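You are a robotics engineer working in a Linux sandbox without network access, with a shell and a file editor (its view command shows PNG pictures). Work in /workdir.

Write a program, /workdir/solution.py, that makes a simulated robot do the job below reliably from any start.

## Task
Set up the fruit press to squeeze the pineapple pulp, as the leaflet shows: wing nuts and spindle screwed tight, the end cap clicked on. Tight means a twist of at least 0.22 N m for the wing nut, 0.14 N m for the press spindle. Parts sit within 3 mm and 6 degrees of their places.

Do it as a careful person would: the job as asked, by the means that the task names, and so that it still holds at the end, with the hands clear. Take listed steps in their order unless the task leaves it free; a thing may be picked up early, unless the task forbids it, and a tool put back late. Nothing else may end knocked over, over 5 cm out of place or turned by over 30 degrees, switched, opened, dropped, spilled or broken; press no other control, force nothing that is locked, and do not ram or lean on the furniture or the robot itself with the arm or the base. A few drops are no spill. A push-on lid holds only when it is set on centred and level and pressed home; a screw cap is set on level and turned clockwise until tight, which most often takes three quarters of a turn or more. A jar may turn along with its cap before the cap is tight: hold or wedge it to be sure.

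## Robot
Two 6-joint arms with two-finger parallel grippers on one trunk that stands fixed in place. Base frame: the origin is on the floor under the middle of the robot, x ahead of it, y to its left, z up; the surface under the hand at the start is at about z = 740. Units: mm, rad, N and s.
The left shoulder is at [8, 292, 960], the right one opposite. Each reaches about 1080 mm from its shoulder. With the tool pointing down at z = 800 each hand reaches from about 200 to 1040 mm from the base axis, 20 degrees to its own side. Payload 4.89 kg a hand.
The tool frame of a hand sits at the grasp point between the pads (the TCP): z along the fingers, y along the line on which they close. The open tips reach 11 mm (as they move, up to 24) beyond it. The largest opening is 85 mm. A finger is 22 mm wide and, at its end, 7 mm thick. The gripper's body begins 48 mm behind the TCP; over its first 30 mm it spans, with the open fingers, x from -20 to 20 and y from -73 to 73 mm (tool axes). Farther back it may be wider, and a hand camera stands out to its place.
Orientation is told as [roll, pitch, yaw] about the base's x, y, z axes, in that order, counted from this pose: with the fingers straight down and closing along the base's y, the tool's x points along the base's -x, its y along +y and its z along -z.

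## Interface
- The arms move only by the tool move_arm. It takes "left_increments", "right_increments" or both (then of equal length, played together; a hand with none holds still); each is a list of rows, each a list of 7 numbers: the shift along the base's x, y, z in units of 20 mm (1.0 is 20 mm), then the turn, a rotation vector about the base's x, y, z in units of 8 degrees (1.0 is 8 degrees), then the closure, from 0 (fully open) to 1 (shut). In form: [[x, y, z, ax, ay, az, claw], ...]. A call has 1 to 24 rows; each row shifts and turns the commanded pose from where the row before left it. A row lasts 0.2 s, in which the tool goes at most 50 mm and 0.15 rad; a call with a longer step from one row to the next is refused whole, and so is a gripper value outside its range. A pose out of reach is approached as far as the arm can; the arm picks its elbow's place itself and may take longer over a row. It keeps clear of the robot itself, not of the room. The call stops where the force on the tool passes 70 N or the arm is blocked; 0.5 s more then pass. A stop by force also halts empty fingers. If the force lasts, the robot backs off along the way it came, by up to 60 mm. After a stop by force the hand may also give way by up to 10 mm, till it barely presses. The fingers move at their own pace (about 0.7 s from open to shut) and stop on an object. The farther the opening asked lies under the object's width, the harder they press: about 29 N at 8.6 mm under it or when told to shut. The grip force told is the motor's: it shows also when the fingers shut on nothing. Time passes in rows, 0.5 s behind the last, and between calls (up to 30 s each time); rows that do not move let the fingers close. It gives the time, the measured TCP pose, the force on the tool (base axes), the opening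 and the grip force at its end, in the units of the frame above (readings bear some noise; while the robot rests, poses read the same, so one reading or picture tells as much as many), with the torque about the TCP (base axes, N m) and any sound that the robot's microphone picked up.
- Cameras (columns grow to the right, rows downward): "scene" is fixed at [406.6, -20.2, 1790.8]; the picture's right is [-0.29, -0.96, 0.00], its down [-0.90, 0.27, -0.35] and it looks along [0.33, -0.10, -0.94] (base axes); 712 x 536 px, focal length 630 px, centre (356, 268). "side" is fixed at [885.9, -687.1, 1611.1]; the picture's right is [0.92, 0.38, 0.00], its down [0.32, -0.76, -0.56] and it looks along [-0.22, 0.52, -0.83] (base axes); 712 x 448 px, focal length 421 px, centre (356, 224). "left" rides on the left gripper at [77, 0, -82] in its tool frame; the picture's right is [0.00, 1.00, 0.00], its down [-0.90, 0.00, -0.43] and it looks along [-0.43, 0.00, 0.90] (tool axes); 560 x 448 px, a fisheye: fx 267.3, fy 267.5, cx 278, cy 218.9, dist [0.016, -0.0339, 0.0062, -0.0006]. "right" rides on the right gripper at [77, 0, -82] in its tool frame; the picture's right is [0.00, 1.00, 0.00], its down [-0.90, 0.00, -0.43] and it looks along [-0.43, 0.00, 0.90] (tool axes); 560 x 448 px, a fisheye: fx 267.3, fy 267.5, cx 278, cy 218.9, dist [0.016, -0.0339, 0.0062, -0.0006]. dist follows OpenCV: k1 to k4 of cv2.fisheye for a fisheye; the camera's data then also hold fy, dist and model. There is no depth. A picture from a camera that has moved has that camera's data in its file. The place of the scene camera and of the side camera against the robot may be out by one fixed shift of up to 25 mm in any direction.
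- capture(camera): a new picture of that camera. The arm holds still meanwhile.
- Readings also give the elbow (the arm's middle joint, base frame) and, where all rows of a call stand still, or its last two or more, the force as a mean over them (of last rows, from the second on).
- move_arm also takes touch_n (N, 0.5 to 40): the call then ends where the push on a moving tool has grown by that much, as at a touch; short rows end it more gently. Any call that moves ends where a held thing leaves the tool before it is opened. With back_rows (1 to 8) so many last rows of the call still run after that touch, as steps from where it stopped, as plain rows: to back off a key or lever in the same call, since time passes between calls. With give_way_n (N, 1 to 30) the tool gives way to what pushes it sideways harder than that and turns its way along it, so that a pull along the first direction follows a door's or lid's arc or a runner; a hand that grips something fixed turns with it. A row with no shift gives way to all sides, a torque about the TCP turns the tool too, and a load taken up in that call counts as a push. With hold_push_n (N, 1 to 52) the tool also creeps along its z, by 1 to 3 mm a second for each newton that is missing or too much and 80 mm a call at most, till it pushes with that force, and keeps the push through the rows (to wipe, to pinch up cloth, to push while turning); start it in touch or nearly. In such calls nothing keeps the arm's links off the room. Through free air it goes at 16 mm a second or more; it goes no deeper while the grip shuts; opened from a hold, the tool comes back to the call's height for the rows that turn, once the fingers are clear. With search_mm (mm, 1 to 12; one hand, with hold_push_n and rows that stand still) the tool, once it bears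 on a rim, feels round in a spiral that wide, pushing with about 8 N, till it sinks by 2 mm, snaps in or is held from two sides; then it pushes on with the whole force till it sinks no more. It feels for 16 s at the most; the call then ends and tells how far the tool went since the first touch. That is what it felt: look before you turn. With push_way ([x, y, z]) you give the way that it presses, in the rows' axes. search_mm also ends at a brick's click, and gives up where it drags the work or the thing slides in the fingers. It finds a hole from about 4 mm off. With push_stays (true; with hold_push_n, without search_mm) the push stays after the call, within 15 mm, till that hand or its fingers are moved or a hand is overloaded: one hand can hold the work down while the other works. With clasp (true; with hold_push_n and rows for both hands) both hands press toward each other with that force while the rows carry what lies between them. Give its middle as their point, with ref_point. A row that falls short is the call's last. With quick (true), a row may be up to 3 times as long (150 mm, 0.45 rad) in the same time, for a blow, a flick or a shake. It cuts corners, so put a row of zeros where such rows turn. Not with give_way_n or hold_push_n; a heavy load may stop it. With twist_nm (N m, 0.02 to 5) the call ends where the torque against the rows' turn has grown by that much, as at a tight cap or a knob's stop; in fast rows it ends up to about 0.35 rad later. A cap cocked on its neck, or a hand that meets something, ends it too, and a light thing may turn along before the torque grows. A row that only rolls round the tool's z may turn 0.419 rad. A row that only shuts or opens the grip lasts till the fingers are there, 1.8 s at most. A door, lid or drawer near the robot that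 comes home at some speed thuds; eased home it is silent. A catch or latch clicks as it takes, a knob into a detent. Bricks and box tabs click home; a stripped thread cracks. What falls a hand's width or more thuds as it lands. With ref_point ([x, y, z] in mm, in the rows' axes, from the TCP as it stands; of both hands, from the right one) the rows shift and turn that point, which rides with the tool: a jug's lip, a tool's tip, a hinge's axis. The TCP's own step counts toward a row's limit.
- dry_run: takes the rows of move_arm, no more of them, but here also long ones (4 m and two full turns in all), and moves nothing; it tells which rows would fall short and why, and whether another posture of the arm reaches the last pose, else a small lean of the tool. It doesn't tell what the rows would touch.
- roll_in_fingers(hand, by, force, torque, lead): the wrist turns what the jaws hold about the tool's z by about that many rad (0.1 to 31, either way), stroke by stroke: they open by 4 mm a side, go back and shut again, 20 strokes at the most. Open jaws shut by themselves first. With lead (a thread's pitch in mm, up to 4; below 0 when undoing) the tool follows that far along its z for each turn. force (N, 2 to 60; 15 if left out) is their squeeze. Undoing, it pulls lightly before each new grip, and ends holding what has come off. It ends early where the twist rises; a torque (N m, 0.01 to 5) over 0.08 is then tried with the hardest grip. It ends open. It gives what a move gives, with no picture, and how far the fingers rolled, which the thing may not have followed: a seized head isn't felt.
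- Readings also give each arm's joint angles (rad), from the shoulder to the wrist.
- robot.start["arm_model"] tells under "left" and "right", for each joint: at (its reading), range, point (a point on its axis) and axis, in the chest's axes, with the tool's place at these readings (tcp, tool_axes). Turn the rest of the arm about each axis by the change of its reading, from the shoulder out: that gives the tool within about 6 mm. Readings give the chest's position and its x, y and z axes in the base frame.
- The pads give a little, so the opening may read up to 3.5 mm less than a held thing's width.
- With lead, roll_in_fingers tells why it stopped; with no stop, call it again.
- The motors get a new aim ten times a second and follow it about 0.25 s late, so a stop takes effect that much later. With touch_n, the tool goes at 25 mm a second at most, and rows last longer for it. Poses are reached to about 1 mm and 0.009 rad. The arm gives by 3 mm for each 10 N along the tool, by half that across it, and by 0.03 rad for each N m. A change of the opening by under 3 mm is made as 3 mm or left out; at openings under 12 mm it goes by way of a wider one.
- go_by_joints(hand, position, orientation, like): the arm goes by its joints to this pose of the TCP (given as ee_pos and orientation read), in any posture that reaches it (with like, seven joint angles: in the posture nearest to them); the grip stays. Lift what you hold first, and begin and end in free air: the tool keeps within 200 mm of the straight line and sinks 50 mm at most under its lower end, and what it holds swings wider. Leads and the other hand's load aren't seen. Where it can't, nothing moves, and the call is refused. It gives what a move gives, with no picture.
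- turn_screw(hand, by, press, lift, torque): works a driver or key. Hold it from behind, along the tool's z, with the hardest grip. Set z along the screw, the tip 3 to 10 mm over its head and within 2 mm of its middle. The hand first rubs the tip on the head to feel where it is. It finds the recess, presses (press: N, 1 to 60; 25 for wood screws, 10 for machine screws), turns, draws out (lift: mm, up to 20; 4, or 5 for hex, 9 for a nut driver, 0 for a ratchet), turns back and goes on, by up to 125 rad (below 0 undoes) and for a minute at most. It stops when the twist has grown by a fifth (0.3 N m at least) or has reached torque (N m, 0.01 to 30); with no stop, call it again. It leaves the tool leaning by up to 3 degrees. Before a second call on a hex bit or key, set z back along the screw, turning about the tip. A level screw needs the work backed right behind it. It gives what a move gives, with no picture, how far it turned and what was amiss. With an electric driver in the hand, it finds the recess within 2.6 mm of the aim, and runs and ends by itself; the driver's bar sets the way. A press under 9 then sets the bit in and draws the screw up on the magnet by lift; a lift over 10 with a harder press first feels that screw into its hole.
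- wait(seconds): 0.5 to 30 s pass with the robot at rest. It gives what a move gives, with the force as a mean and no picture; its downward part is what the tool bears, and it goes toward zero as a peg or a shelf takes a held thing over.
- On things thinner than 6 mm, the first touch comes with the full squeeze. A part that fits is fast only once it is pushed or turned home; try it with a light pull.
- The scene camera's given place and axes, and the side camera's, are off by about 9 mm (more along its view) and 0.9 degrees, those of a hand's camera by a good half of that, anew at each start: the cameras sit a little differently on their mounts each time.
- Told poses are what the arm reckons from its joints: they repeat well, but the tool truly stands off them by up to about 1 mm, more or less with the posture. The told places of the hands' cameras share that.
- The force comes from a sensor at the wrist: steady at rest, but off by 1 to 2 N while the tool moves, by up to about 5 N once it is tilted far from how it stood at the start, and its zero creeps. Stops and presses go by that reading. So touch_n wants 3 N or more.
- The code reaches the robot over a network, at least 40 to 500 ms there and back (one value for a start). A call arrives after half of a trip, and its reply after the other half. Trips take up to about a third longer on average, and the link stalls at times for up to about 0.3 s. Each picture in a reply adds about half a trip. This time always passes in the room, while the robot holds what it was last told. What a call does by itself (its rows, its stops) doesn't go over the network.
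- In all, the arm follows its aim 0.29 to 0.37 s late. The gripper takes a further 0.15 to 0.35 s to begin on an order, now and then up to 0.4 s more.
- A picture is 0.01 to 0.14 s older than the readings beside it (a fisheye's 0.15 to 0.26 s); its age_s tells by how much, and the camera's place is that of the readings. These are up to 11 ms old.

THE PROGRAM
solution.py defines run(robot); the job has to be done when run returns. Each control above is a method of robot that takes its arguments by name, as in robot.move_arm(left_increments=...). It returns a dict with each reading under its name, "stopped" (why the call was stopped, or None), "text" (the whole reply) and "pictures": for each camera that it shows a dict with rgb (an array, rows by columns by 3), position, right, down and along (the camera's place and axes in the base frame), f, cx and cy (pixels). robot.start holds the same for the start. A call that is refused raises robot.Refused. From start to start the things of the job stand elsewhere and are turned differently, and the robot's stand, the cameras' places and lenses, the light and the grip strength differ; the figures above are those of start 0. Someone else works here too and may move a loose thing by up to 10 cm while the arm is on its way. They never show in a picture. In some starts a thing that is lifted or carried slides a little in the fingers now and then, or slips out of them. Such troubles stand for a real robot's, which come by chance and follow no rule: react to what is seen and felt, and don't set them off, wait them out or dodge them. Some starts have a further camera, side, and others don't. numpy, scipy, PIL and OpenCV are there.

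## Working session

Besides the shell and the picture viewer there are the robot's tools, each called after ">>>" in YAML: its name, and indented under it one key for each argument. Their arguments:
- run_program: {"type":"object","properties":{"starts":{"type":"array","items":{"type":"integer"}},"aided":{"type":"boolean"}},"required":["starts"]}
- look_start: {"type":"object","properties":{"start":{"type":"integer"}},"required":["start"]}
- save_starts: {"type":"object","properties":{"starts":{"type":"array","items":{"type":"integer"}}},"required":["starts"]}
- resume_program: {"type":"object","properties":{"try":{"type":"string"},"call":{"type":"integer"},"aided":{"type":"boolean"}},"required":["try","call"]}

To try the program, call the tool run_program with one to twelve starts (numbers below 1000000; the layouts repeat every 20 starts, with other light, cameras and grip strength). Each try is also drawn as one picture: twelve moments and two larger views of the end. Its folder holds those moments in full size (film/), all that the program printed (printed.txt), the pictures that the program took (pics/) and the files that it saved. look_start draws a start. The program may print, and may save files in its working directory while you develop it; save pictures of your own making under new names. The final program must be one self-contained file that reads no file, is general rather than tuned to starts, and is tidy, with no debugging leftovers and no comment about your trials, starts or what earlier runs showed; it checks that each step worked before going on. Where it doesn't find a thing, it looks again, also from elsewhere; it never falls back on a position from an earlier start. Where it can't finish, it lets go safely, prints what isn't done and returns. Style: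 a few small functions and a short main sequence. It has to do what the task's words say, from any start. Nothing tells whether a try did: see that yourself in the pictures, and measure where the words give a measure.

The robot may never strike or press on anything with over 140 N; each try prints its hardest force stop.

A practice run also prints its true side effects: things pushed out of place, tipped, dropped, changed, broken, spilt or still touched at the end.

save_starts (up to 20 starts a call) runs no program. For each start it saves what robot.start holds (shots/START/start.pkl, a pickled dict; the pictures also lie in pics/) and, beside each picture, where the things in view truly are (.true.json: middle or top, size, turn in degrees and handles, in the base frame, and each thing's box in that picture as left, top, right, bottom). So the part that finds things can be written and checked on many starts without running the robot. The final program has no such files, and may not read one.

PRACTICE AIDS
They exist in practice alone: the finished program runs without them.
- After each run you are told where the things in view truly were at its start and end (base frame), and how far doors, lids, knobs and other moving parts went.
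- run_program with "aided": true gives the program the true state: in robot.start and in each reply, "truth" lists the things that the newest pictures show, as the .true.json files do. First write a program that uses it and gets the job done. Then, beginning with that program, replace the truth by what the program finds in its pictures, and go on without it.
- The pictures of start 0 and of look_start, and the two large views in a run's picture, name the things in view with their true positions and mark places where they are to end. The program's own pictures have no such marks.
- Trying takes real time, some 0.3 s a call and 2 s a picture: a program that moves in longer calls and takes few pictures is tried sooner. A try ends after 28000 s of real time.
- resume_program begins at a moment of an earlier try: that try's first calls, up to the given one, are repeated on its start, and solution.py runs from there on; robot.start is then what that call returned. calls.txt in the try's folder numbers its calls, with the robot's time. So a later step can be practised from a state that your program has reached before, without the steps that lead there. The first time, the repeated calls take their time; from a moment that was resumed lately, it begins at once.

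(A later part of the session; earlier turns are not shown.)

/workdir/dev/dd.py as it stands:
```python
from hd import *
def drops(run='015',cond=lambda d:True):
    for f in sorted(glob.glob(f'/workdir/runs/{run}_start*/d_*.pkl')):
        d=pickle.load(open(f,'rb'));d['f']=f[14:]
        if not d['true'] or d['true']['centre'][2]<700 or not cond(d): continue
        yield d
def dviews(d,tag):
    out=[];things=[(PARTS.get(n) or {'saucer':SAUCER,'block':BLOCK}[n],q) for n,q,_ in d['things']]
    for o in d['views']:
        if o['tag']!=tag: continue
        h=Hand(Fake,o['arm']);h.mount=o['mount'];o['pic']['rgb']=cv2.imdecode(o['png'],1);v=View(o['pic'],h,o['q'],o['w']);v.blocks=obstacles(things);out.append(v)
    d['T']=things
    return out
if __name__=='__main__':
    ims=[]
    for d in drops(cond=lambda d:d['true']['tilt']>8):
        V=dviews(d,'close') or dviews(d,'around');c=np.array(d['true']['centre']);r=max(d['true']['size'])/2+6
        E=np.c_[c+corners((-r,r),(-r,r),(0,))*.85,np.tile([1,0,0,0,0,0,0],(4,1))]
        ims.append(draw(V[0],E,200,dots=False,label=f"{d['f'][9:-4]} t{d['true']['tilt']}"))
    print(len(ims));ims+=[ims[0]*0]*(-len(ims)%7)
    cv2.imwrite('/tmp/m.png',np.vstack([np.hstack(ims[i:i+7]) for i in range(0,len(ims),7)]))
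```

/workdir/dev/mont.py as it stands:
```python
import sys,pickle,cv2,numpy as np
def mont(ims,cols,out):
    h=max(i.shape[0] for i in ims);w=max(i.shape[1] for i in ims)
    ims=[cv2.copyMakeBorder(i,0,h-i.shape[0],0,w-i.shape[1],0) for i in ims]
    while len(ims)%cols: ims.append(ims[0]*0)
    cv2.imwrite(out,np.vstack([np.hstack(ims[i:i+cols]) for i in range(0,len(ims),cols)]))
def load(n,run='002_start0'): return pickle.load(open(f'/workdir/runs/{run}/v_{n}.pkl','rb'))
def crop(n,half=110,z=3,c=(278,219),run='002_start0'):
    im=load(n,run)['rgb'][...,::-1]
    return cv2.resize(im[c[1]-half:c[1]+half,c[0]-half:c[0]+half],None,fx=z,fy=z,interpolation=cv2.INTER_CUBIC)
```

>>> run_program:
  starts: [112,113,114,115,116,117,118,119,120,121,122,123]

```text
start 112: the program ran to its end; ended at 1213 s after 507 calls; force stops 0; side effects: none; picture: runs/025_start112/film.png
truly, at the start (base frame, mm): press frame middle [721.0, -104.0, 858.0], turned -85.0 degrees; juice glass middle [524.0, -63.0, 765.0], turned -27.0 degrees; juice pan middle [809.0, 114.0, 753.0], turned -81.0 degrees; perforated sleeve middle [782.0, 273.0, 775.0], turned -169.0 degrees; pineapple pulp bundle middle [579.0, 152.0, 763.0], turned -58.0 degrees; wooden piston middle [599.0, 293.0, 763.0], turned -67.0 degrees; crossbar middle [654.0, -445.0, 752.0], turned 77.0 degrees; thick washer middle [499.0, -257.0, 758.0], turned -90.0 degrees; thick washer middle [499.0, -307.0, 758.0], turned -90.0 degrees; hand wheel middle [792.0, -445.0, 748.0], turned -163.0 degrees; wing nut middle [499.0, -362.0, 758.0], turned 0.0 degrees; wing nut middle [499.0, -412.0, 758.0], turned 0.0 degrees; press spindle middle [794.0, -305.0, 801.0], turned -88.0 degrees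; end cap middle [499.0, -459.0, 757.0], turned -90.0 degrees; parts board middle [499.0, -357.0, 748.0], turned -90.0 degrees; small saucer middle [579.0, 152.0, 748.0], turned -58.0 degrees
truly, at the end (base frame, mm): press frame middle [721.0, -104.0, 858.0], turned -85.0 degrees; juice glass middle [651.0, -111.0, 771.0], turned -51.0 degrees; juice pan middle [738.0, -103.0, 823.0], turned -85.0 degrees; perforated sleeve middle [753.0, -102.0, 849.0], turned 169.0 degrees; pineapple pulp bundle middle [754.0, -101.0, 832.0], turned -68.0 degrees; wooden piston middle [754.0, -102.0, 873.0], turned -88.0 degrees; crossbar middle [753.0, -101.0, 952.0], turned -85.0 degrees; thick washer middle [746.0, -12.0, 960.0], turned -87.0 degrees; thick washer middle [762.0, -190.0, 960.0], turned -85.0 degrees; hand wheel middle [753.0, -101.0, 990.0], turned -128.0 degrees; wing nut middle [746.0, -11.0, 973.0], turned 90.0 degrees; wing nut middle [762.0, -191.0, 973.0], turned 82.0 degrees; press spindle middle [753.0, -101.0, 954.0], turned -171.0 degrees; end cap middle [753.0, -101.0, 1009.0], turned -40.0 degrees; parts board middle [499.0, -357.0, 748.0], turned -90.0 degrees; cracker tray middle [615.0, 665.0, 761.0], turned -90.0 degrees
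The glass is in place.
The pan is in place.
The pulp is in place.
Setback: the sleeve has slipped out of the fingers.
The sleeve is in place.
The piston is in place.
The crossbar is in place.
The washer is in place.
The washer is in place.
The wing nut is in place.
The wing nut is in place.
The spindle is in place.
The wheel is in place.
The cap is in place.

start 113: the program ran to its end; ended at 916 s after 476 calls; force stops 0; side effects: none; picture: runs/025_start113/film.png
truly, at the start (base frame, mm): press frame middle [685.0, -3.0, 858.0], turned 81.0 degrees; juice glass middle [505.0, -27.0, 765.0], turned 128.0 degrees; juice pan middle [772.0, 236.0, 753.0], turned -89.0 degrees; perforated sleeve middle [802.0, 397.0, 775.0], turned -114.0 degrees; pineapple pulp bundle middle [549.0, 296.0, 763.0], turned -109.0 degrees; wooden piston middle [486.0, 159.0, 763.0], turned -126.0 degrees; crossbar middle [645.0, -259.0, 752.0], turned -84.0 degrees; thick washer middle [514.0, -186.0, 758.0], turned -86.0 degrees; thick washer middle [517.0, -236.0, 758.0], turned -86.0 degrees; hand wheel middle [706.0, -450.0, 748.0], turned -154.0 degrees; wing nut middle [521.0, -291.0, 758.0], turned 4.0 degrees; wing nut middle [524.0, -341.0, 758.0], turned 4.0 degrees; press spindle middle [726.0, -211.0, 801.0], turned -78.0 degrees; end cap middle [527.0, -388.0, 757.0], turned -86.0 degrees; spindle block middle [726.0, -211.0, 762.0], turned -78.0 degrees; parts board middle [521.0, -286.0, 748.0], turned -86.0 degrees
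truly, at the end (base frame, mm): press frame middle [685.0, -3.0, 858.0], turned 81.0 degrees; juice glass middle [756.0, -15.0, 771.0], turned 88.0 degrees; juice pan middle [668.0, 0.0, 823.0], turned 81.0 degrees; perforated sleeve middle [653.0, 3.0, 849.0], turned -169.0 degrees; pineapple pulp bundle middle [654.0, 2.0, 832.0], turned -133.0 degrees; wooden piston middle [653.0, 2.0, 873.0], turned -138.0 degrees; crossbar middle [654.0, 3.0, 952.0], turned 81.0 degrees; thick washer middle [638.0, -87.0, 960.0], turned -86.0 degrees; thick washer middle [668.0, 91.0, 960.0], turned -61.0 degrees; hand wheel middle [653.0, 3.0, 990.0], turned -118.0 degrees; wing nut middle [638.0, -87.0, 973.0], turned 86.0 degrees; wing nut middle [668.0, 91.0, 973.0], turned 105.0 degrees; press spindle middle [654.0, 3.0, 954.0], turned -25.0 degrees; end cap middle [654.0, 3.0, 1009.0], turned -54.0 degrees; white bearing middle [530.0, -685.0, 758.0], turned -90.0 degrees; small saucer middle [549.0, 296.0, 748.0], turned -109.0 degrees
The glass is in place.
The pan is in place.
The pulp is in place.
The sleeve is in place.
The piston is in place.
The crossbar is in place.
The washer is in place.
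The washer is in place.
The wing nut is in place.
The wing nut is in place.
The spindle is in place.
The wheel is in place.
The cap is in place.

start 114: the program ran to its end; ended at 1562 s after 638 calls; force stops 0; side effects: none; picture: runs/025_start114/film.png
truly, at the start (base frame, mm): press frame middle [771.0, 58.0, 858.0], turned -71.0 degrees; juice glass middle [592.0, 463.0, 765.0], turned -100.0 degrees; juice pan middle [857.0, 301.0, 753.0], turned -84.0 degrees; perforated sleeve middle [789.0, 446.0, 775.0], turned 162.0 degrees; pineapple pulp bundle middle [630.0, 278.0, 763.0], turned -91.0 degrees; wooden piston middle [682.0, 465.0, 763.0], turned -94.0 degrees; crossbar middle [749.0, -246.0, 752.0], turned -91.0 degrees; thick washer middle [655.0, -126.0, 758.0], turned -93.0 degrees; thick washer middle [653.0, -176.0, 758.0], turned -93.0 degrees; hand wheel middle [869.0, -269.0, 748.0], turned -125.0 degrees; wing nut middle [650.0, -231.0, 758.0], turned -3.0 degrees; wing nut middle [647.0, -281.0, 758.0], turned -3.0 degrees; press spindle middle [887.0, -158.0, 801.0], turned -88.0 degrees; end cap middle [644.0, -328.0, 757.0], turned -93.0 degrees; parts board middle [650.0, -226.0, 748.0], turned -93.0 degrees; small saucer middle [630.0, 279.0, 748.0], turned -91.0 degrees
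truly, at the end (base frame, mm): press frame middle [771.0, 58.0, 858.0], turned -72.0 degrees; juice glass middle [703.0, 35.0, 771.0], turned -97.0 degrees; juice pan middle [786.0, 62.0, 823.0], turned -71.0 degrees; perforated sleeve middle [801.0, 68.0, 849.0], turned 135.0 degrees; pineapple pulp bundle middle [803.0, 68.0, 832.0], turned -102.0 degrees; wooden piston middle [802.0, 67.0, 873.0], turned -121.0 degrees; crossbar middle [802.0, 68.0, 952.0], turned -72.0 degrees; thick washer middle [774.0, 153.0, 960.0], turned -86.0 degrees; thick washer middle [830.0, -17.0, 960.0], turned -91.0 degrees; hand wheel middle [802.0, 68.0, 990.0], turned -107.0 degrees; wing nut middle [773.0, 154.0, 973.0], turned 57.0 degrees; wing nut middle [830.0, -17.0, 973.0], turned 49.0 degrees; press spindle middle [802.0, 68.0, 954.0], turned -22.0 degrees; end cap middle [802.0, 68.0, 1009.0], turned -73.0 degrees; white bearing middle [630.0, -635.0, 758.0], turned -90.0 degrees; white bearing middle [680.0, -635.0, 758.0], turned -90.0 degrees
The glass is in place.
Setback: the pan has slipped out of the fingers.
The pan is in place.
The pulp is in place.
The sleeve is in place.
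The piston is in place.
The crossbar is in place.
The washer is in place.
The washer is in place.
The wing nut is in place.
The wing nut is in place.
The spindle is in place.
The wheel is in place.
The cap is in place.

start 115: the program ran to its end; ended at 895 s after 469 calls; force stops 0; side effects: none; picture: runs/025_start115/film.png
truly, at the start (base frame, mm): press frame middle [597.0, 60.0, 858.0], turned 152.0 degrees; juice glass middle [844.0, 177.0, 765.0], turned 48.0 degrees; juice pan middle [669.0, 285.0, 753.0], turned -90.0 degrees; perforated sleeve middle [852.0, 413.0, 775.0], turned 17.0 degrees; pineapple pulp bundle middle [474.0, 375.0, 763.0], turned -94.0 degrees; wooden piston middle [633.0, 411.0, 763.0], turned -19.0 degrees; crossbar middle [656.0, -441.0, 752.0], turned -6.0 degrees; thick washer middle [510.0, -158.0, 758.0], turned -99.0 degrees; thick washer middle [502.0, -207.0, 758.0], turned -99.0 degrees; hand wheel middle [672.0, -312.0, 748.0], turned 176.0 degrees; wing nut middle [494.0, -262.0, 758.0], turned -9.0 degrees; wing nut middle [486.0, -311.0, 758.0], turned -9.0 degrees; press spindle middle [733.0, -185.0, 801.0], turned -70.0 degrees; end cap middle [479.0, -357.0, 757.0], turned -99.0 degrees; spindle block middle [733.0, -185.0, 762.0], turned -70.0 degrees; parts board middle [494.0, -257.0, 748.0], turned -99.0 degrees
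truly, at the end (base frame, mm): press frame middle [597.0, 60.0, 858.0], turned 152.0 degrees; juice glass middle [631.0, 122.0, 771.0], turned 124.0 degrees; juice pan middle [590.0, 44.0, 823.0], turned 152.0 degrees; perforated sleeve middle [582.0, 31.0, 849.0], turned 4.0 degrees; pineapple pulp bundle middle [583.0, 31.0, 832.0], turned -106.0 degrees; wooden piston middle [582.0, 31.0, 873.0], turned -31.0 degrees; crossbar middle [582.0, 30.0, 952.0], turned -28.0 degrees; thick washer middle [662.0, -12.0, 960.0], turned -74.0 degrees; thick washer middle [502.0, 72.0, 960.0], turned -60.0 degrees; hand wheel middle [582.0, 30.0, 990.0], turned -153.0 degrees; wing nut middle [662.0, -11.0, 973.0], turned 92.0 degrees; wing nut middle [502.0, 73.0, 973.0], turned 111.0 degrees; press spindle middle [582.0, 30.0, 954.0], turned 2.0 degrees; end cap middle [582.0, 30.0, 1009.0], turned -58.0 degrees; small saucer middle [474.0, 375.0, 748.0], turned -94.0 degrees; white bearing middle [480.0, -635.0, 758.0], turned -90.0 degrees
The glass is in place.
The pan is in place.
The pulp is in place.
The sleeve is in place.
The piston is in place.
The crossbar is in place.
The washer is in place.
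The washer is in place.
The wing nut is in place.
The wing nut is in place.
The spindle is in place.
The wheel is in place.
The cap is in place.

start 116: the program ran to its end; ended at 1401 s after 702 calls; force stops 0; side effects: none; picture: runs/025_start116/film.png
truly, at the start (base frame, mm): press frame middle [796.0, 41.0, 858.0], turned -85.0 degrees; juice glass middle [608.0, 140.0, 765.0], turned 172.0 degrees; juice pan middle [841.0, 253.0, 753.0], turned 88.0 degrees; perforated sleeve middle [918.0, 396.0, 775.0], turned 6.0 degrees; pineapple pulp bundle middle [661.0, 285.0, 763.0], turned -91.0 degrees; wooden piston middle [643.0, 410.0, 763.0], turned -33.0 degrees; crossbar middle [748.0, -257.0, 752.0], turned -100.0 degrees; thick washer middle [603.0, -169.0, 758.0], turned -87.0 degrees; thick washer middle [605.0, -219.0, 758.0], turned -87.0 degrees; hand wheel middle [862.0, -395.0, 748.0], turned -82.0 degrees; wing nut middle [608.0, -274.0, 758.0], turned 3.0 degrees; wing nut middle [611.0, -324.0, 758.0], turned 3.0 degrees; press spindle middle [878.0, -248.0, 801.0], turned -99.0 degrees; end cap middle [614.0, -371.0, 757.0], turned -87.0 degrees; parts board middle [608.0, -269.0, 748.0], turned -87.0 degrees; small saucer middle [661.0, 285.0, 748.0], turned -91.0 degrees
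truly, at the end (base frame, mm): press frame middle [796.0, 41.0, 858.0], turned -85.0 degrees; juice glass middle [726.0, 35.0, 771.0], turned -169.0 degrees; juice pan middle [813.0, 42.0, 823.0], turned -85.0 degrees; perforated sleeve middle [829.0, 44.0, 849.0], turned -19.0 degrees; pineapple pulp bundle middle [829.0, 43.0, 832.0], turned -101.0 degrees; wooden piston middle [829.0, 43.0, 873.0], turned -58.0 degrees; crossbar middle [829.0, 44.0, 952.0], turned -85.0 degrees; thick washer middle [822.0, 133.0, 960.0], turned -83.0 degrees; thick washer middle [836.0, -46.0, 960.0], turned -71.0 degrees; hand wheel middle [829.0, 44.0, 990.0], turned -46.0 degrees; wing nut middle [822.0, 133.0, 973.0], turned 57.0 degrees; wing nut middle [837.0, -46.0, 973.0], turned 48.0 degrees; press spindle middle [829.0, 44.0, 954.0], turned -39.0 degrees; end cap middle [829.0, 44.0, 1009.0], turned -35.0 degrees; white bearing middle [630.0, -685.0, 758.0], turned -90.0 degrees; parts board middle [608.0, -269.0, 748.0], turned -87.0 degrees
The glass is in place.
Setback: the fingers missed the pan.
The pan is in place.
The pulp is in place.
The sleeve is in place.
The piston is in place.
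The crossbar is in place.
The washer is in place.
The washer is in place.
The wing nut is in place.
The wing nut is in place.
The spindle is in place.
The wheel is in place.
Setback: the cap did not click.
Setback: the cap did not click.
The cap is in place.

start 117: the program ran to its end; ended at 1018 s after 478 calls; force stops 0; side effects: none; picture: runs/025_start117/film.png
truly, at the start (base frame, mm): press frame middle [645.0, -105.0, 858.0], turned -180.0 degrees; juice glass middle [574.0, 52.0, 765.0], turned 165.0 degrees; juice pan middle [717.0, 155.0, 753.0], turned 1.0 degrees; perforated sleeve middle [859.0, -57.0, 775.0], turned 3.0 degrees; pineapple pulp bundle middle [531.0, 190.0, 763.0], turned -90.0 degrees; wooden piston middle [662.0, 310.0, 763.0], turned -146.0 degrees; crossbar middle [651.0, -408.0, 752.0], turned -87.0 degrees; thick washer middle [511.0, -276.0, 758.0], turned -87.0 degrees; thick washer middle [514.0, -326.0, 758.0], turned -87.0 degrees; hand wheel middle [760.0, -442.0, 748.0], turned -73.0 degrees; wing nut middle [517.0, -381.0, 758.0], turned 3.0 degrees; wing nut middle [520.0, -431.0, 758.0], turned 3.0 degrees; press spindle middle [741.0, -280.0, 801.0], turned -94.0 degrees; end cap middle [523.0, -478.0, 757.0], turned -87.0 degrees; parts board middle [517.0, -376.0, 748.0], turned -87.0 degrees; small saucer middle [531.0, 190.0, 748.0], turned -90.0 degrees
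truly, at the end (base frame, mm): press frame middle [645.0, -105.0, 858.0], turned -179.0 degrees; juice glass middle [644.0, -34.0, 771.0], turned 106.0 degrees; juice pan middle [645.0, -123.0, 823.0], turned -180.0 degrees; perforated sleeve middle [645.0, -138.0, 849.0], turned 19.0 degrees; pineapple pulp bundle middle [646.0, -139.0, 832.0], turned -105.0 degrees; wooden piston middle [645.0, -139.0, 873.0], turned -175.0 degrees; crossbar middle [645.0, -138.0, 952.0], turned 0.0 degrees; thick washer middle [735.0, -138.0, 960.0], turned -67.0 degrees; thick washer middle [555.0, -139.0, 960.0], turned -58.0 degrees; hand wheel middle [645.0, -137.0, 990.0], turned -43.0 degrees; wing nut middle [735.0, -137.0, 973.0], turned 89.0 degrees; wing nut middle [555.0, -139.0, 973.0], turned 89.0 degrees; press spindle middle [645.0, -138.0, 954.0], turned -29.0 degrees; end cap middle [645.0, -138.0, 1009.0], turned -45.0 degrees; parts board middle [517.0, -376.0, 748.0], turned -87.0 degrees; cracker tray middle [615.0, 665.0, 761.0], turned -90.0 degrees
The glass is in place.
The pan is in place.
The pulp is in place.
The sleeve is in place.
The piston is in place.
The crossbar is in place.
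The washer is in place.
The washer is in place.
The wing nut is in place.
The wing nut is in place.
The spindle is in place.
The wheel is in place.
The cap is in place.

start 118: the program ran to its end; ended at 926 s after 269 calls; force stops 0; side effects: none; picture: runs/025_start118/film.png
truly, at the start (base frame, mm): press frame middle [691.0, -135.0, 858.0], turned -90.0 degrees; juice glass middle [635.0, 45.0, 765.0], turned 147.0 degrees; juice pan middle [887.0, 123.0, 753.0], turned 47.0 degrees; perforated sleeve middle [900.0, -41.0, 775.0], turned 83.0 degrees; pineapple pulp bundle middle [665.0, 160.0, 763.0], turned -90.0 degrees; wooden piston middle [700.0, 265.0, 763.0], turned -90.0 degrees; crossbar middle [770.0, -378.0, 752.0], turned -76.0 degrees; thick washer middle [642.0, -295.0, 758.0], turned -88.0 degrees; thick washer middle [644.0, -345.0, 758.0], turned -88.0 degrees; hand wheel middle [888.0, -245.0, 748.0], turned 1.0 degrees; wing nut middle [646.0, -400.0, 758.0], turned 2.0 degrees; wing nut middle [648.0, -450.0, 758.0], turned 2.0 degrees; press spindle middle [913.0, -356.0, 801.0], turned -84.0 degrees; end cap middle [650.0, -497.0, 757.0], turned -88.0 degrees; parts board middle [646.0, -395.0, 748.0], turned -88.0 degrees; small saucer middle [665.0, 160.0, 748.0], turned -90.0 degrees
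truly, at the end (base frame, mm): press frame middle [691.0, -135.0, 858.0], turned -90.0 degrees; juice glass middle [620.0, -135.0, 771.0], turned 162.0 degrees; juice pan middle [709.0, -136.0, 823.0], turned -89.0 degrees; perforated sleeve middle [928.0, -101.0, 779.0], turned 68.0 degrees; pineapple pulp bundle middle [724.0, -135.0, 832.0], turned -105.0 degrees; wooden piston middle [700.0, 265.0, 763.0], turned -90.0 degrees; crossbar middle [770.0, -378.0, 752.0], turned -76.0 degrees; thick washer middle [642.0, -295.0, 758.0], turned -88.0 degrees; thick washer middle [644.0, -345.0, 758.0], turned -88.0 degrees; hand wheel middle [888.0, -245.0, 748.0], turned 1.0 degrees; wing nut middle [646.0, -400.0, 758.0], turned 2.0 degrees; wing nut middle [648.0, -450.0, 758.0], turned 2.0 degrees; press spindle middle [913.0, -356.0, 801.0], turned -84.0 degrees; end cap middle [650.0, -497.0, 757.0], turned -88.0 degrees; parts board middle [646.0, -395.0, 748.0], turned -88.0 degrees
The glass is in place.
The pan is in place.
The pulp is in place.
Setback: the sleeve has slipped out of the fingers.
Setback: the right hand did not arrive (stopped in row 2 (right hand): the arm was blocked (forearm on something outside); the commanded pose is now the measured one).
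Setback: the right hand did not arrive (stopped in row 2 (right hand): the arm was blocked (forearm on something outside); the commanded pose is now the measured one).
Setback: the right hand did not arrive (stopped in row 2 (right hand): the arm was blocked (forearm on something outside); the commanded pose is now the measured one).
Setback: the right hand did not arrive (out of reach).
Setback: the right hand did not arrive (out of reach).
Setback: the right hand did not arrive (out of reach).
Stopped: the sleeve could not be fitted. Not done: sleeve, piston, crossbar, washer, washer, wing nut, wing nut, spindle, wheel, cap.

start 119: the program ran to its end; ended at 1223 s after 594 calls; force stops 0; side effects: none; picture: runs/025_start119/film.png
truly, at the start (base frame, mm): press frame middle [791.0, -30.0, 858.0], turned -90.0 degrees; juice glass middle [629.0, 33.0, 765.0], turned -94.0 degrees; juice pan middle [857.0, 218.0, 753.0], turned -121.0 degrees; perforated sleeve middle [929.0, 386.0, 775.0], turned 87.0 degrees; pineapple pulp bundle middle [592.0, 277.0, 763.0], turned -110.0 degrees; wooden piston middle [806.0, 372.0, 763.0], turned 95.0 degrees; crossbar middle [530.0, -371.0, 752.0], turned -85.0 degrees; thick washer middle [626.0, -90.0, 758.0], turned -94.0 degrees; thick washer middle [622.0, -140.0, 758.0], turned -94.0 degrees; hand wheel middle [749.0, -337.0, 748.0], turned -84.0 degrees; wing nut middle [619.0, -195.0, 758.0], turned -4.0 degrees; wing nut middle [616.0, -245.0, 758.0], turned -4.0 degrees; press spindle middle [835.0, -201.0, 801.0], turned -83.0 degrees; end cap middle [612.0, -292.0, 757.0], turned -94.0 degrees; small saucer middle [592.0, 277.0, 748.0], turned -110.0 degrees; parts board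 middle [619.0, -190.0, 748.0], turned -94.0 degrees
truly, at the end (base frame, mm): press frame middle [791.0, -31.0, 858.0], turned -91.0 degrees; juice glass middle [720.0, -30.0, 771.0], turned -126.0 degrees; juice pan middle [808.0, -31.0, 823.0], turned -90.0 degrees; perforated sleeve middle [825.0, -32.0, 849.0], turned 56.0 degrees; pineapple pulp bundle middle [825.0, -31.0, 832.0], turned -126.0 degrees; wooden piston middle [824.0, -32.0, 873.0], turned 63.0 degrees; crossbar middle [824.0, -32.0, 952.0], turned 89.0 degrees; thick washer middle [825.0, 59.0, 960.0], turned -89.0 degrees; thick washer middle [824.0, -121.0, 960.0], turned -96.0 degrees; hand wheel middle [824.0, -31.0, 990.0], turned -69.0 degrees; wing nut middle [825.0, 59.0, 973.0], turned 58.0 degrees; wing nut middle [823.0, -121.0, 973.0], turned 81.0 degrees; press spindle middle [824.0, -32.0, 954.0], turned -60.0 degrees; end cap middle [824.0, -32.0, 1009.0], turned -76.0 degrees; white bearing middle [580.0, -685.0, 758.0], turned -90.0 degrees; small saucer middle [592.0, 277.0, 748.0], turned -110.0 degrees
Setback: the glass is not where it was.
The glass is in place.
The pan is in place.
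The pulp is in place.
The sleeve is in place.
The piston is in place.
The crossbar is in place.
The washer is in place.
The washer is in place.
The wing nut is in place.
The wing nut is in place.
The spindle is in place.
The wheel is in place.
The cap is in place.

start 120: the program ran to its end; ended at 1034 s after 511 calls; force stops 0; side effects: none; picture: runs/025_start120/film.png
truly, at the start (base frame, mm): press frame middle [684.0, -99.0, 858.0], turned -84.0 degrees; juice glass middle [500.0, -140.0, 765.0], turned -139.0 degrees; juice pan middle [939.0, 59.0, 753.0], turned 106.0 degrees; perforated sleeve middle [922.0, 236.0, 775.0], turned -169.0 degrees; pineapple pulp bundle middle [653.0, 175.0, 763.0], turned -93.0 degrees; wooden piston middle [670.0, 306.0, 763.0], turned 176.0 degrees; crossbar middle [656.0, -380.0, 752.0], turned -99.0 degrees; thick washer middle [533.0, -286.0, 758.0], turned -84.0 degrees; thick washer middle [538.0, -336.0, 758.0], turned -84.0 degrees; hand wheel middle [805.0, -484.0, 748.0], turned 174.0 degrees; wing nut middle [543.0, -390.0, 758.0], turned 6.0 degrees; wing nut middle [548.0, -440.0, 758.0], turned 6.0 degrees; press spindle middle [775.0, -323.0, 801.0], turned -113.0 degrees; end cap middle [553.0, -487.0, 757.0], turned -84.0 degrees; parts board middle [543.0, -385.0, 748.0], turned -84.0 degrees; small saucer middle [653.0, 175.0, 748.0], turned -93.0 degrees
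truly, at the end (base frame, mm): press frame middle [684.0, -99.0, 858.0], turned -84.0 degrees; juice glass middle [613.0, -106.0, 771.0], turned -148.0 degrees; juice pan middle [702.0, -97.0, 823.0], turned -84.0 degrees; perforated sleeve middle [718.0, -97.0, 849.0], turned 180.0 degrees; pineapple pulp bundle middle [717.0, -96.0, 832.0], turned -103.0 degrees; wooden piston middle [717.0, -96.0, 873.0], turned 152.0 degrees; crossbar middle [717.0, -95.0, 952.0], turned 96.0 degrees; thick washer middle [708.0, -5.0, 960.0], turned -51.0 degrees; thick washer middle [726.0, -185.0, 960.0], turned -67.0 degrees; hand wheel middle [717.0, -95.0, 990.0], turned -149.0 degrees; wing nut middle [708.0, -6.0, 973.0], turned 83.0 degrees; wing nut middle [726.0, -185.0, 973.0], turned 73.0 degrees; press spindle middle [717.0, -95.0, 954.0], turned 173.0 degrees; end cap middle [717.0, -95.0, 1009.0], turned -40.0 degrees; parts board middle [543.0, -385.0, 748.0], turned -84.0 degrees; cracker tray middle [615.0, 665.0, 761.0], turned -90.0 degrees
The glass is in place.
The pan is in place.
The pulp is in place.
Setback: the sleeve is not where it was.
The sleeve is in place.
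The piston is in place.
The crossbar is in place.
The washer is in place.
The washer is in place.
The wing nut is in place.
The wing nut is in place.
The spindle is in place.
The wheel is in place.
The cap is in place.

start 121: the program ran to its end; ended at 1427 s after 470 calls; force stops 0; side effects: none; picture: runs/025_start121/film.png
truly, at the start (base frame, mm): press frame middle [661.0, 0.0, 858.0], turned -89.0 degrees; juice glass middle [505.0, 168.0, 765.0], turned 93.0 degrees; juice pan middle [812.0, 242.0, 753.0], turned -64.0 degrees; perforated sleeve middle [755.0, 413.0, 775.0], turned -10.0 degrees; pineapple pulp bundle middle [531.0, 283.0, 763.0], turned -96.0 degrees; wooden piston middle [594.0, 404.0, 763.0], turned -96.0 degrees; crossbar middle [486.0, -367.0, 752.0], turned 85.0 degrees; thick washer middle [564.0, -220.0, 758.0], turned -85.0 degrees; thick washer middle [568.0, -270.0, 758.0], turned -85.0 degrees; hand wheel middle [729.0, -401.0, 748.0], turned -121.0 degrees; wing nut middle [573.0, -325.0, 758.0], turned 5.0 degrees; wing nut middle [578.0, -375.0, 758.0], turned 5.0 degrees; press spindle middle [719.0, -194.0, 801.0], turned -115.0 degrees; end cap middle [582.0, -422.0, 757.0], turned -85.0 degrees; small saucer middle [531.0, 283.0, 748.0], turned -96.0 degrees; parts board middle [573.0, -320.0, 748.0], turned -85.0 degrees
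truly, at the end (base frame, mm): press frame middle [661.0, 0.0, 858.0], turned -89.0 degrees; juice glass middle [589.0, 0.0, 771.0], turned 109.0 degrees; juice pan middle [678.0, 1.0, 823.0], turned -89.0 degrees; perforated sleeve middle [694.0, 1.0, 849.0], turned -54.0 degrees; pineapple pulp bundle middle [694.0, 2.0, 832.0], turned -126.0 degrees; wooden piston middle [694.0, 0.0, 873.0], turned -139.0 degrees; crossbar middle [693.0, 1.0, 952.0], turned -89.0 degrees; thick washer middle [692.0, 91.0, 960.0], turned -76.0 degrees; thick washer middle [695.0, -90.0, 960.0], turned -74.0 degrees; hand wheel middle [729.0, -401.0, 748.0], turned -121.0 degrees; wing nut middle [692.0, 91.0, 973.0], turned 92.0 degrees; wing nut middle [581.0, -344.0, 757.0], turned -10.0 degrees; press spindle middle [719.0, -194.0, 801.0], turned -115.0 degrees; end cap middle [582.0, -422.0, 757.0], turned -85.0 degrees; white bearing middle [530.0, -685.0, 758.0], turned -90.0 degrees; parts board middle [573.0, -320.0, 748.0], turned -85.0 degrees
The glass is in place.
Setback: the fingers met something on the way to the pan.
The pan is in place.
The pulp is in place.
The sleeve is in place.
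The piston is in place.
The crossbar is in place.
The washer is in place.
The washer is in place.
The wing nut is in place.
Setback: the wing nut has slipped out of the fingers.
Stopped: the wing nut is not to be seen. Not done: wing nut, spindle, wheel, cap.

start 122: the program ran to its end; ended at 1239 s after 561 calls; force stops 0; side effects: none; picture: runs/025_start122/film.png
truly, at the start (base frame, mm): press frame middle [671.0, -164.0, 858.0], turned -95.0 degrees; juice glass middle [469.0, -66.0, 765.0], turned -124.0 degrees; juice pan middle [715.0, 80.0, 753.0], turned 167.0 degrees; perforated sleeve middle [896.0, 186.0, 775.0], turned -5.0 degrees; pineapple pulp bundle middle [510.0, 156.0, 763.0], turned -94.0 degrees; wooden piston middle [717.0, 233.0, 763.0], turned -169.0 degrees; crossbar middle [616.0, -427.0, 752.0], turned -95.0 degrees; thick washer middle [533.0, -336.0, 758.0], turned -96.0 degrees; thick washer middle [527.0, -386.0, 758.0], turned -96.0 degrees; hand wheel middle [785.0, -495.0, 748.0], turned -105.0 degrees; wing nut middle [521.0, -441.0, 758.0], turned -6.0 degrees; wing nut middle [516.0, -491.0, 758.0], turned -6.0 degrees; press spindle middle [734.0, -340.0, 801.0], turned -79.0 degrees; end cap middle [511.0, -537.0, 757.0], turned -96.0 degrees; small saucer middle [510.0, 156.0, 748.0], turned -94.0 degrees; parts board middle [522.0, -436.0, 748.0], turned -96.0 degrees
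truly, at the end (base frame, mm): press frame middle [671.0, -164.0, 858.0], turned -95.0 degrees; juice glass middle [601.0, -157.0, 771.0], turned -153.0 degrees; juice pan middle [687.0, -165.0, 823.0], turned -95.0 degrees; perforated sleeve middle [703.0, -168.0, 849.0], turned -41.0 degrees; pineapple pulp bundle middle [706.0, -169.0, 832.0], turned -116.0 degrees; wooden piston middle [704.0, -167.0, 873.0], turned 156.0 degrees; crossbar middle [704.0, -168.0, 952.0], turned 84.0 degrees; thick washer middle [712.0, -78.0, 960.0], turned -82.0 degrees; thick washer middle [695.0, -257.0, 960.0], turned -79.0 degrees; hand wheel middle [703.0, -168.0, 990.0], turned -26.0 degrees; wing nut middle [712.0, -78.0, 973.0], turned 64.0 degrees; wing nut middle [695.0, -257.0, 973.0], turned 82.0 degrees; press spindle middle [704.0, -168.0, 954.0], turned -14.0 degrees; end cap middle [704.0, -168.0, 1009.0], turned -51.0 degrees; parts board middle [522.0, -436.0, 748.0], turned -96.0 degrees; cracker tray middle [565.0, 615.0, 761.0], turned -90.0 degrees
Setback: the glass is not where it was.
The glass is in place.
The pan is in place.
The pulp is in place.
The sleeve is in place.
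The piston is in place.
The crossbar is in place.
The washer is in place.
The washer is in place.
The wing nut is in place.
The wing nut is in place.
The spindle is in place.
Setback: the wheel has slipped out of the fingers.
Setback: the wheel has slipped out of the fingers.
The wheel is in place.
The cap is in place.

start 123: the program ran to its end; ended at 1106 s after 471 calls; force stops 0; side effects: none; picture: runs/025_start123/film.png
truly, at the start (base frame, mm): press frame middle [647.0, -149.0, 858.0], turned 102.0 degrees; juice glass middle [469.0, -266.0, 765.0], turned 69.0 degrees; juice pan middle [701.0, 83.0, 753.0], turned -103.0 degrees; perforated sleeve middle [756.0, 240.0, 775.0], turned -55.0 degrees; pineapple pulp bundle middle [491.0, 98.0, 763.0], turned -91.0 degrees; wooden piston middle [637.0, 248.0, 763.0], turned -78.0 degrees; crossbar middle [619.0, -441.0, 752.0], turned -94.0 degrees; thick washer middle [505.0, -355.0, 758.0], turned -88.0 degrees; thick washer middle [506.0, -405.0, 758.0], turned -88.0 degrees; hand wheel middle [730.0, -533.0, 748.0], turned 130.0 degrees; wing nut middle [508.0, -460.0, 758.0], turned 2.0 degrees; wing nut middle [509.0, -510.0, 758.0], turned 2.0 degrees; press spindle middle [717.0, -364.0, 801.0], turned -76.0 degrees; end cap middle [511.0, -557.0, 757.0], turned -88.0 degrees; small saucer middle [491.0, 98.0, 748.0], turned -91.0 degrees; parts board middle [508.0, -455.0, 748.0], turned -88.0 degrees
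truly, at the end (base frame, mm): press frame middle [647.0, -149.0, 858.0], turned 102.0 degrees; juice glass middle [716.0, -134.0, 771.0], turned 82.0 degrees; juice pan middle [629.0, -153.0, 823.0], turned 103.0 degrees; perforated sleeve middle [614.0, -156.0, 849.0], turned -88.0 degrees; pineapple pulp bundle middle [614.0, -156.0, 832.0], turned -94.0 degrees; wooden piston middle [614.0, -157.0, 873.0], turned -114.0 degrees; crossbar middle [615.0, -156.0, 952.0], turned 102.0 degrees; thick washer middle [633.0, -244.0, 960.0], turned -76.0 degrees; thick washer middle [596.0, -67.0, 960.0], turned -63.0 degrees; hand wheel middle [614.0, -157.0, 990.0], turned 156.0 degrees; wing nut middle [633.0, -243.0, 973.0], turned 75.0 degrees; wing nut middle [596.0, -67.0, 973.0], turned 100.0 degrees; press spindle middle [615.0, -156.0, 954.0], turned -170.0 degrees; end cap middle [615.0, -156.0, 1009.0], turned -53.0 degrees; parts board middle [508.0, -455.0, 748.0], turned -88.0 degrees; cracker tray middle [565.0, 615.0, 761.0], turned -90.0 degrees
The glass is in place.
The pan is in place.
The pulp is in place.
The sleeve is in place.
The piston is in place.
The crossbar is in place.
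The washer is in place.
The washer is in place.
The wing nut is in place.
The wing nut is in place.
The spindle is in place.
The wheel is in place.
The cap is in place.
```

```bash
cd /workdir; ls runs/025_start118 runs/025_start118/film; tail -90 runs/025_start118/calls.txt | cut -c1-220
```

```text
runs/025_start118:
calls.txt
film
film.png
pics
printed.txt
solution.py

runs/025_start118/film:
00_0s.png
01_27s.png
02_56s.png
03_101s.png
04_130s.png
05_164s.png
06_211s.png
07_311s.png
08_430s.png
09_528s.png
10_699s.png
11_926s.png
180 574.9 s move_arm
181 575.8 s move_arm
182 580.0 s move_arm
183 580.9 s move_arm
184 586.4 s move_arm
185 589.9 s move_arm
186 590.0 s capture
187 594.1 s move_arm
188 594.1 s capture
189 598.3 s move_arm
190 598.3 s capture
191 622.9 s move_arm
192 625.4 s move_arm
193 630.9 s move_arm
194 634.0 s move_arm
195 634.0 s capture
196 639.6 s move_arm
197 640.6 s move_arm
198 646.1 s move_arm
199 649.2 s move_arm
200 649.3 s capture
201 654.8 s move_arm
202 660.3 s move_arm
203 663.4 s move_arm
204 663.4 s capture
205 689.4 s move_arm
206 693.2 s move_arm
207 698.7 s move_arm
208 701.6 s move_arm
209 701.7 s capture
210 707.2 s move_arm
211 708.3 s move_arm
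212 713.8 s move_arm
213 716.6 s move_arm
214 716.7 s capture
215 722.2 s move_arm
216 723.1 s move_arm
217 728.6 s move_arm
218 731.5 s move_arm
219 731.5 s capture
220 759.9 s move_arm
221 760.9 s move_arm
222 762.0 s move_arm
223 762.9 s move_arm
224 767.1 s move_arm
225 768.0 s move_arm
226 773.5 s move_arm
227 777.0 s move_arm
228 777.1 s capture
229 781.2 s move_arm
230 781.3 s capture
231 785.4 s move_arm
232 785.5 s capture
233 810.0 s move_arm
234 812.2 s move_arm
235 817.7 s move_arm
236 821.0 s move_arm
237 821.1 s capture
238 826.6 s move_arm
239 827.5 s move_arm
240 833.0 s move_arm
241 836.3 s move_arm
242 836.3 s capture
243 841.9 s move_arm
244 842.8 s move_arm
245 848.2 s move_arm
246 851.5 s move_arm
247 851.6 s capture
248 880.4 s move_arm
249 881.3 s move_arm
250 882.4 s move_arm
251 883.3 s move_arm
252 887.6 s move_arm
253 888.5 s move_arm
254 894.6 s move_arm
255 895.7 s move_arm
256 896.6 s move_arm
257 900.9 s move_arm
258 901.8 s move_arm
259 908.1 s move_arm
260 909.2 s move_arm
261 910.0 s move_arm
262 914.4 s move_arm
263 915.2 s move_arm
264 916.3 s move_arm
265 917.2 s move_arm
266 919.1 s move_arm
267 920.0 s move_arm
268 925.5 s move_arm
269 926.4 s move_arm
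```

View /workdir/runs/025_start118/film.png

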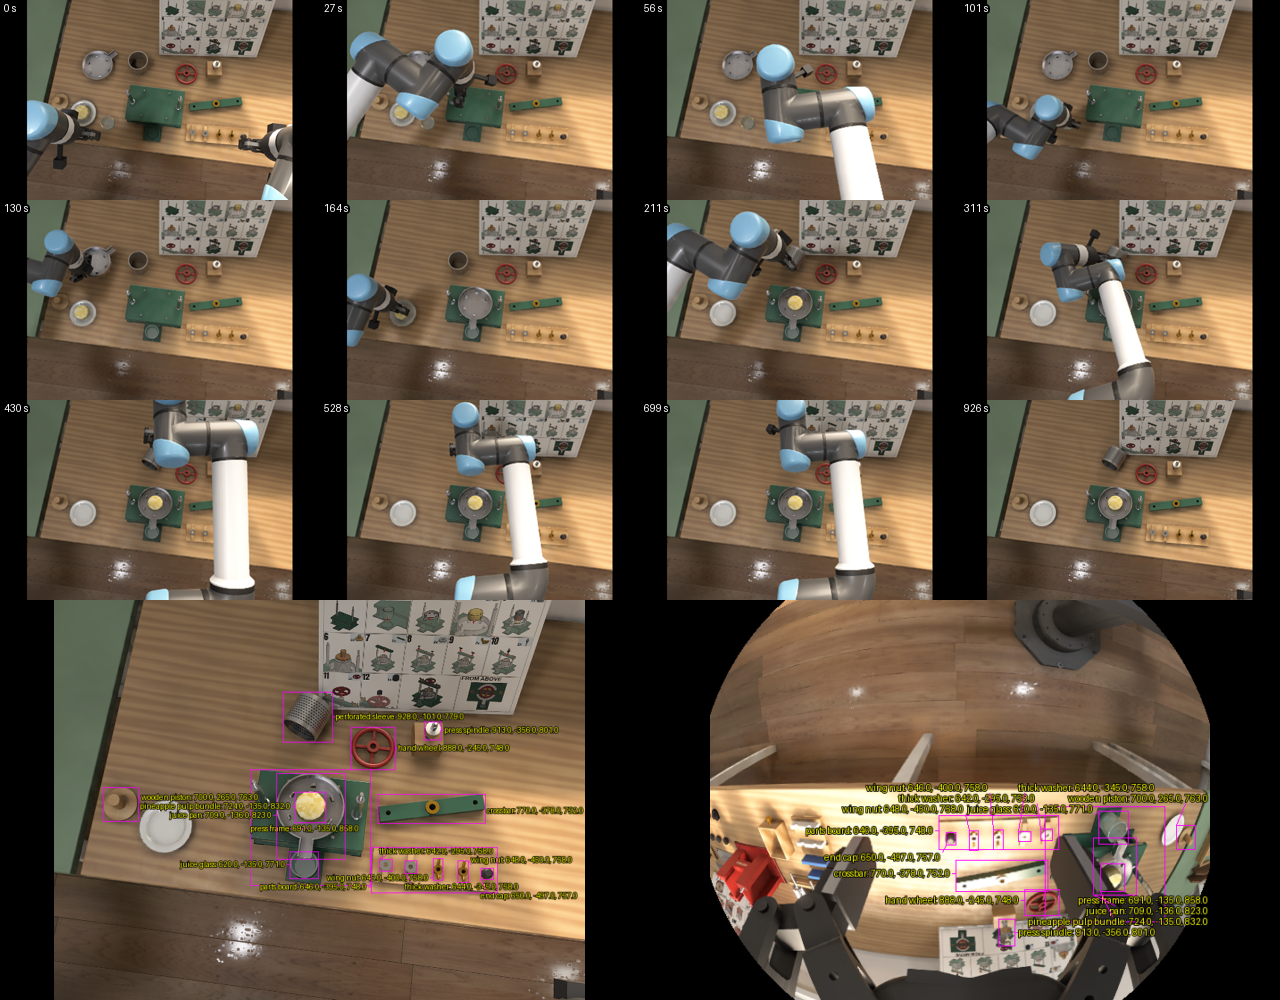

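```bash
cd /workdir && ls runs/025_start121/pics | grep png | tail -42 | tr '\n' ' '; grep -n capture runs/025_start121/calls.txt | tail -42 | awk '{printf "%s %s; ",$1,$2}'; echo; cat dev/nf.py dev/data.py dev/sol.py; cat runs/025_start121/pics/$(ls runs/025_start121/pics | grep json | tail -1)
```

```text
256_right.png 260_right.png 263_right.png 265_right.png 267_right.png 353_right.png 357_right.png 365_right.png 367_right.png 369_right.png 375_right.png 380_right.png 386_right.png 392_right.png 397_right.png 402_right.png 408_right.png 413_right.png 419_right.png 424_right.png 430_right.png 434_right.png 437_left.png 439_left.png 442_left.png 444_left.png 447_right.png 449_right.png 451_right.png 453_right.png 459_right.png 464_right.png 469_right.png 476_right.png 481_right.png 486_right.png 493_left.png 498_left.png 503_left.png 509_left.png 514_left.png 519_left.png 219:219 523.8; 223:223 529.9; 226:226 537.8; 228:228 540.7; 230:230 544.5; 311:311 708.1; 315:315 713.9; 322:322 731.0; 324:324 735.9; 326:326 740.6; 331:331 784.0; 336:336 802.5; 341:341 820.8; 346:346 859.9; 351:351 877.2; 356:356 894.7; 361:361 936.2; 366:366 953.9; 371:371 972.2; 376:376 1013.9; 381:381 1029.7; 385:385 1043.5; 388:388 1075.3; 390:390 1078.3; 392:392 1081.5; 394:394 1084.5; 397:397 1091.4; 399:399 1094.5; 401:401 1097.6; 403:403 1100.7; 408:408 1149.9; 413:413 1168.1; 418:418 1186.2; 424:424 1218.4; 429:429 1236.5; 434:434 1254.7; 440:440 1293.1; 445:445 1311.3; 450:450 1329.4; 455:455 1364.0; 460:460 1382.1; 465:465 1400.4; 
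from dd import *
from hv import load,ALL
from multiprocessing import Pool
import sys
WINGS=NUT.outline[5:]
def model(k):
    if k==0: return NUT
    E={1:NUT.outline[:4],
       2:[ring(9.1,11,RIM),ring(4.1,11,ABOVE),ring(9,.2,NEAR),ring(4.1,0,BELOW),ring(9,0,BELOW)]}[k]
    return Part('wing nut',E+WINGS,NUT.blocks,180,NUT.grip,rests=NUT.rests)
def cases():
    for d in drops(cond=lambda d:d['true']['name']=='wing nut'):
        C,H=dviews(d,'close'),dviews(d,'around');c=np.array(d['true']['centre'])
        yield d['f'][9:-4]+f" T{d['true']['tilt']}",C,H,c,d['T']
    r='/workdir/runs/019_start58';H=[load(r,n) for n in(207,209,211)]
    d=pickle.load(open(r+'/e_207.pkl','rb'))
    yield '58',[load(r,n) for n in(216,221,225)],H,np.array([650,-402,756.]),[(ALL[t[0]],t[1]) for t in d['things'] if not t[3]]
CS=list(cases())
def one(a):
    i,k=a;cv2.setNumThreads(1);name,C,H,c,T=CS[i];P=model(k);near=pose(*c[:2]+(5,-4));b=Bench(Fake);th=Thing(P,pose(*c[:2]+(25,-30),748))
    b.things=[Thing(p,q) for p,q in T if not(p is NUT and apart(q,c)<8)]+[th];seat=pose(0,0,962)
    A=b.candidates(H,th,seat,th.q,140);U=[]
    for s in A:
        if all(apart(compose(s[1],P.middle),compose(u[1],P.middle))>20 for u in U): U.append(s)
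    o=f'{name:14s} m{k} rank {[j for j,s in enumerate(U) if apart(compose(s[1],P.middle),c)<20][:1]}'
    F=b.candidates(C+H,th,seat,near,22)
    for lab,lo,hi in(('up',0,.01),('lean',.01,65),('side',65,181)):
        G=[f for f in F if lo<=tilt(f[1])<hi]
        if G: m,q,s=max(G,key=lambda f:f[0]);o+=f' | {lab} t{tilt(q):.0f} {m:.2f}/{s:.2f}'.replace('0.','.')
    m,q,s=max(F,key=lambda f:f[0]);o+=f' || {q.round(1)} low {P.lowest(q):.1f}'
    return o,np.hstack([draw(v,moved(P.edges,q),220,label=f'{name} m{k}') for v in C[:1]])
if __name__=='__main__':
    np.set_printoptions(suppress=True);I=[i for i,c in enumerate(CS) if not c[0].endswith('T0')]+[i for i,c in enumerate(CS) if c[0].endswith('T0')][:int(sys.argv[2])];ks=list(map(int,sys.argv[1]))
    R=Pool(2).map(one,[(i,k) for k in ks for i in I],1)
    for o,_ in R: print(o)
    cv2.imwrite('/tmp/m.png',np.vstack([np.hstack([im for _,im in R[j*len(I):j*len(I)+7]]) for j in range(len(ks))]))
from sol import *
import pickle,functools
from mont import mont
@functools.lru_cache(3)
def data(s):
    D=pickle.load(open(glob.glob(f'/workdir/runs/01[01]_start{s}/data.pkl')[0],'rb'))
    for d in D: d['pic']['rgb']=cv2.imdecode(d['pic']['png'],1)
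    return D
def hands(): return {n:Hand(Fake,n) for n in('left','right')}
def views(D,H,f): return [View(d['pic'],H[d['arm']],d['q'],d['w']) for d in D if f(d)]
def alltruth(ds):
    T=[]
    for d in ds:
        for p,q in from_truth(d['truth']):
            T=[t for t in T if not(t[0] is p and(p not in(WASHER,NUT) or apart(t[1],q)<20))]+[(p,q)]
    return T
def draw(v,E,size=400,half=None,mask=False,dots=True,label=''):
    uv=v.project(v.outline(E));c=np.round((uv.min(0)+uv.max(0))/2)
    half=half or np.ptp(uv,axis=0).max()/2+10;z=size/2/half
    rgb=v.picture['rgb'][...,::-1].copy()
    if mask: rgb[v.free==0]=rgb[v.free==0]//2+np.uint8([100,0,0])
    M=np.array([[z,0,size/2-z*c[0]],[0,z,size/2-z*c[1]]]);im=cv2.warpAffine(rgb,M,(size,size),flags=cv2.INTER_CUBIC)
    if dots:
        for p in uv@M[:,:2].T+M[:,2]: cv2.circle(im,tuple(int(x) for x in np.round(p*8)),8,(255,0,255),-1,cv2.LINE_AA,3)
    cv2.putText(im,label,(2,14),0,.5,(255,0,0),1,cv2.LINE_AA)
    return im
import glob
exec(''.join(open(f).read() for f in sorted(glob.glob('/workdir/src/[a-z]_*.py'))))
NAMES={'press frame':FRAME,'juice glass':GLASS,'juice pan':PAN,'perforated sleeve':SLEEVE,'pineapple pulp bundle':PULP,'wooden piston':PISTON,'crossbar':BAR,'thick washer':WASHER,'hand wheel':WHEEL,'wing nut':NUT,'press spindle':SPINDLE,'end cap':CAP,'parts board':BOARD}
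def from_truth(T):
    out=[]
    for t in T:
        if t['name'] not in NAMES: continue
        p=NAMES[t['name']];q=pose(*t['centre'][:2],t['foot_top_z'][0],yaw=t['yaw'])
        if p is FRAME: q=compose(q,pose(y=33))
        if p is PAN: q=compose(q,pose(y=16))
        out.append((p,q))
    return out
class Fake: start={}
{"position": [575.8, 431.4, 906.2], "right": [-0.5852, -0.8108, 0.0025], "down": [-0.7315, 0.5293, 0.4298], "along": [-0.3499, 0.2497, -0.9029], "f": 267.3, "cx": 278.0, "cy": 218.9, "fy": 267.5, "dist": [0.016, -0.0339, 0.0062, -0.0006], "model": "fisheye", "age_s": 0.228}
```

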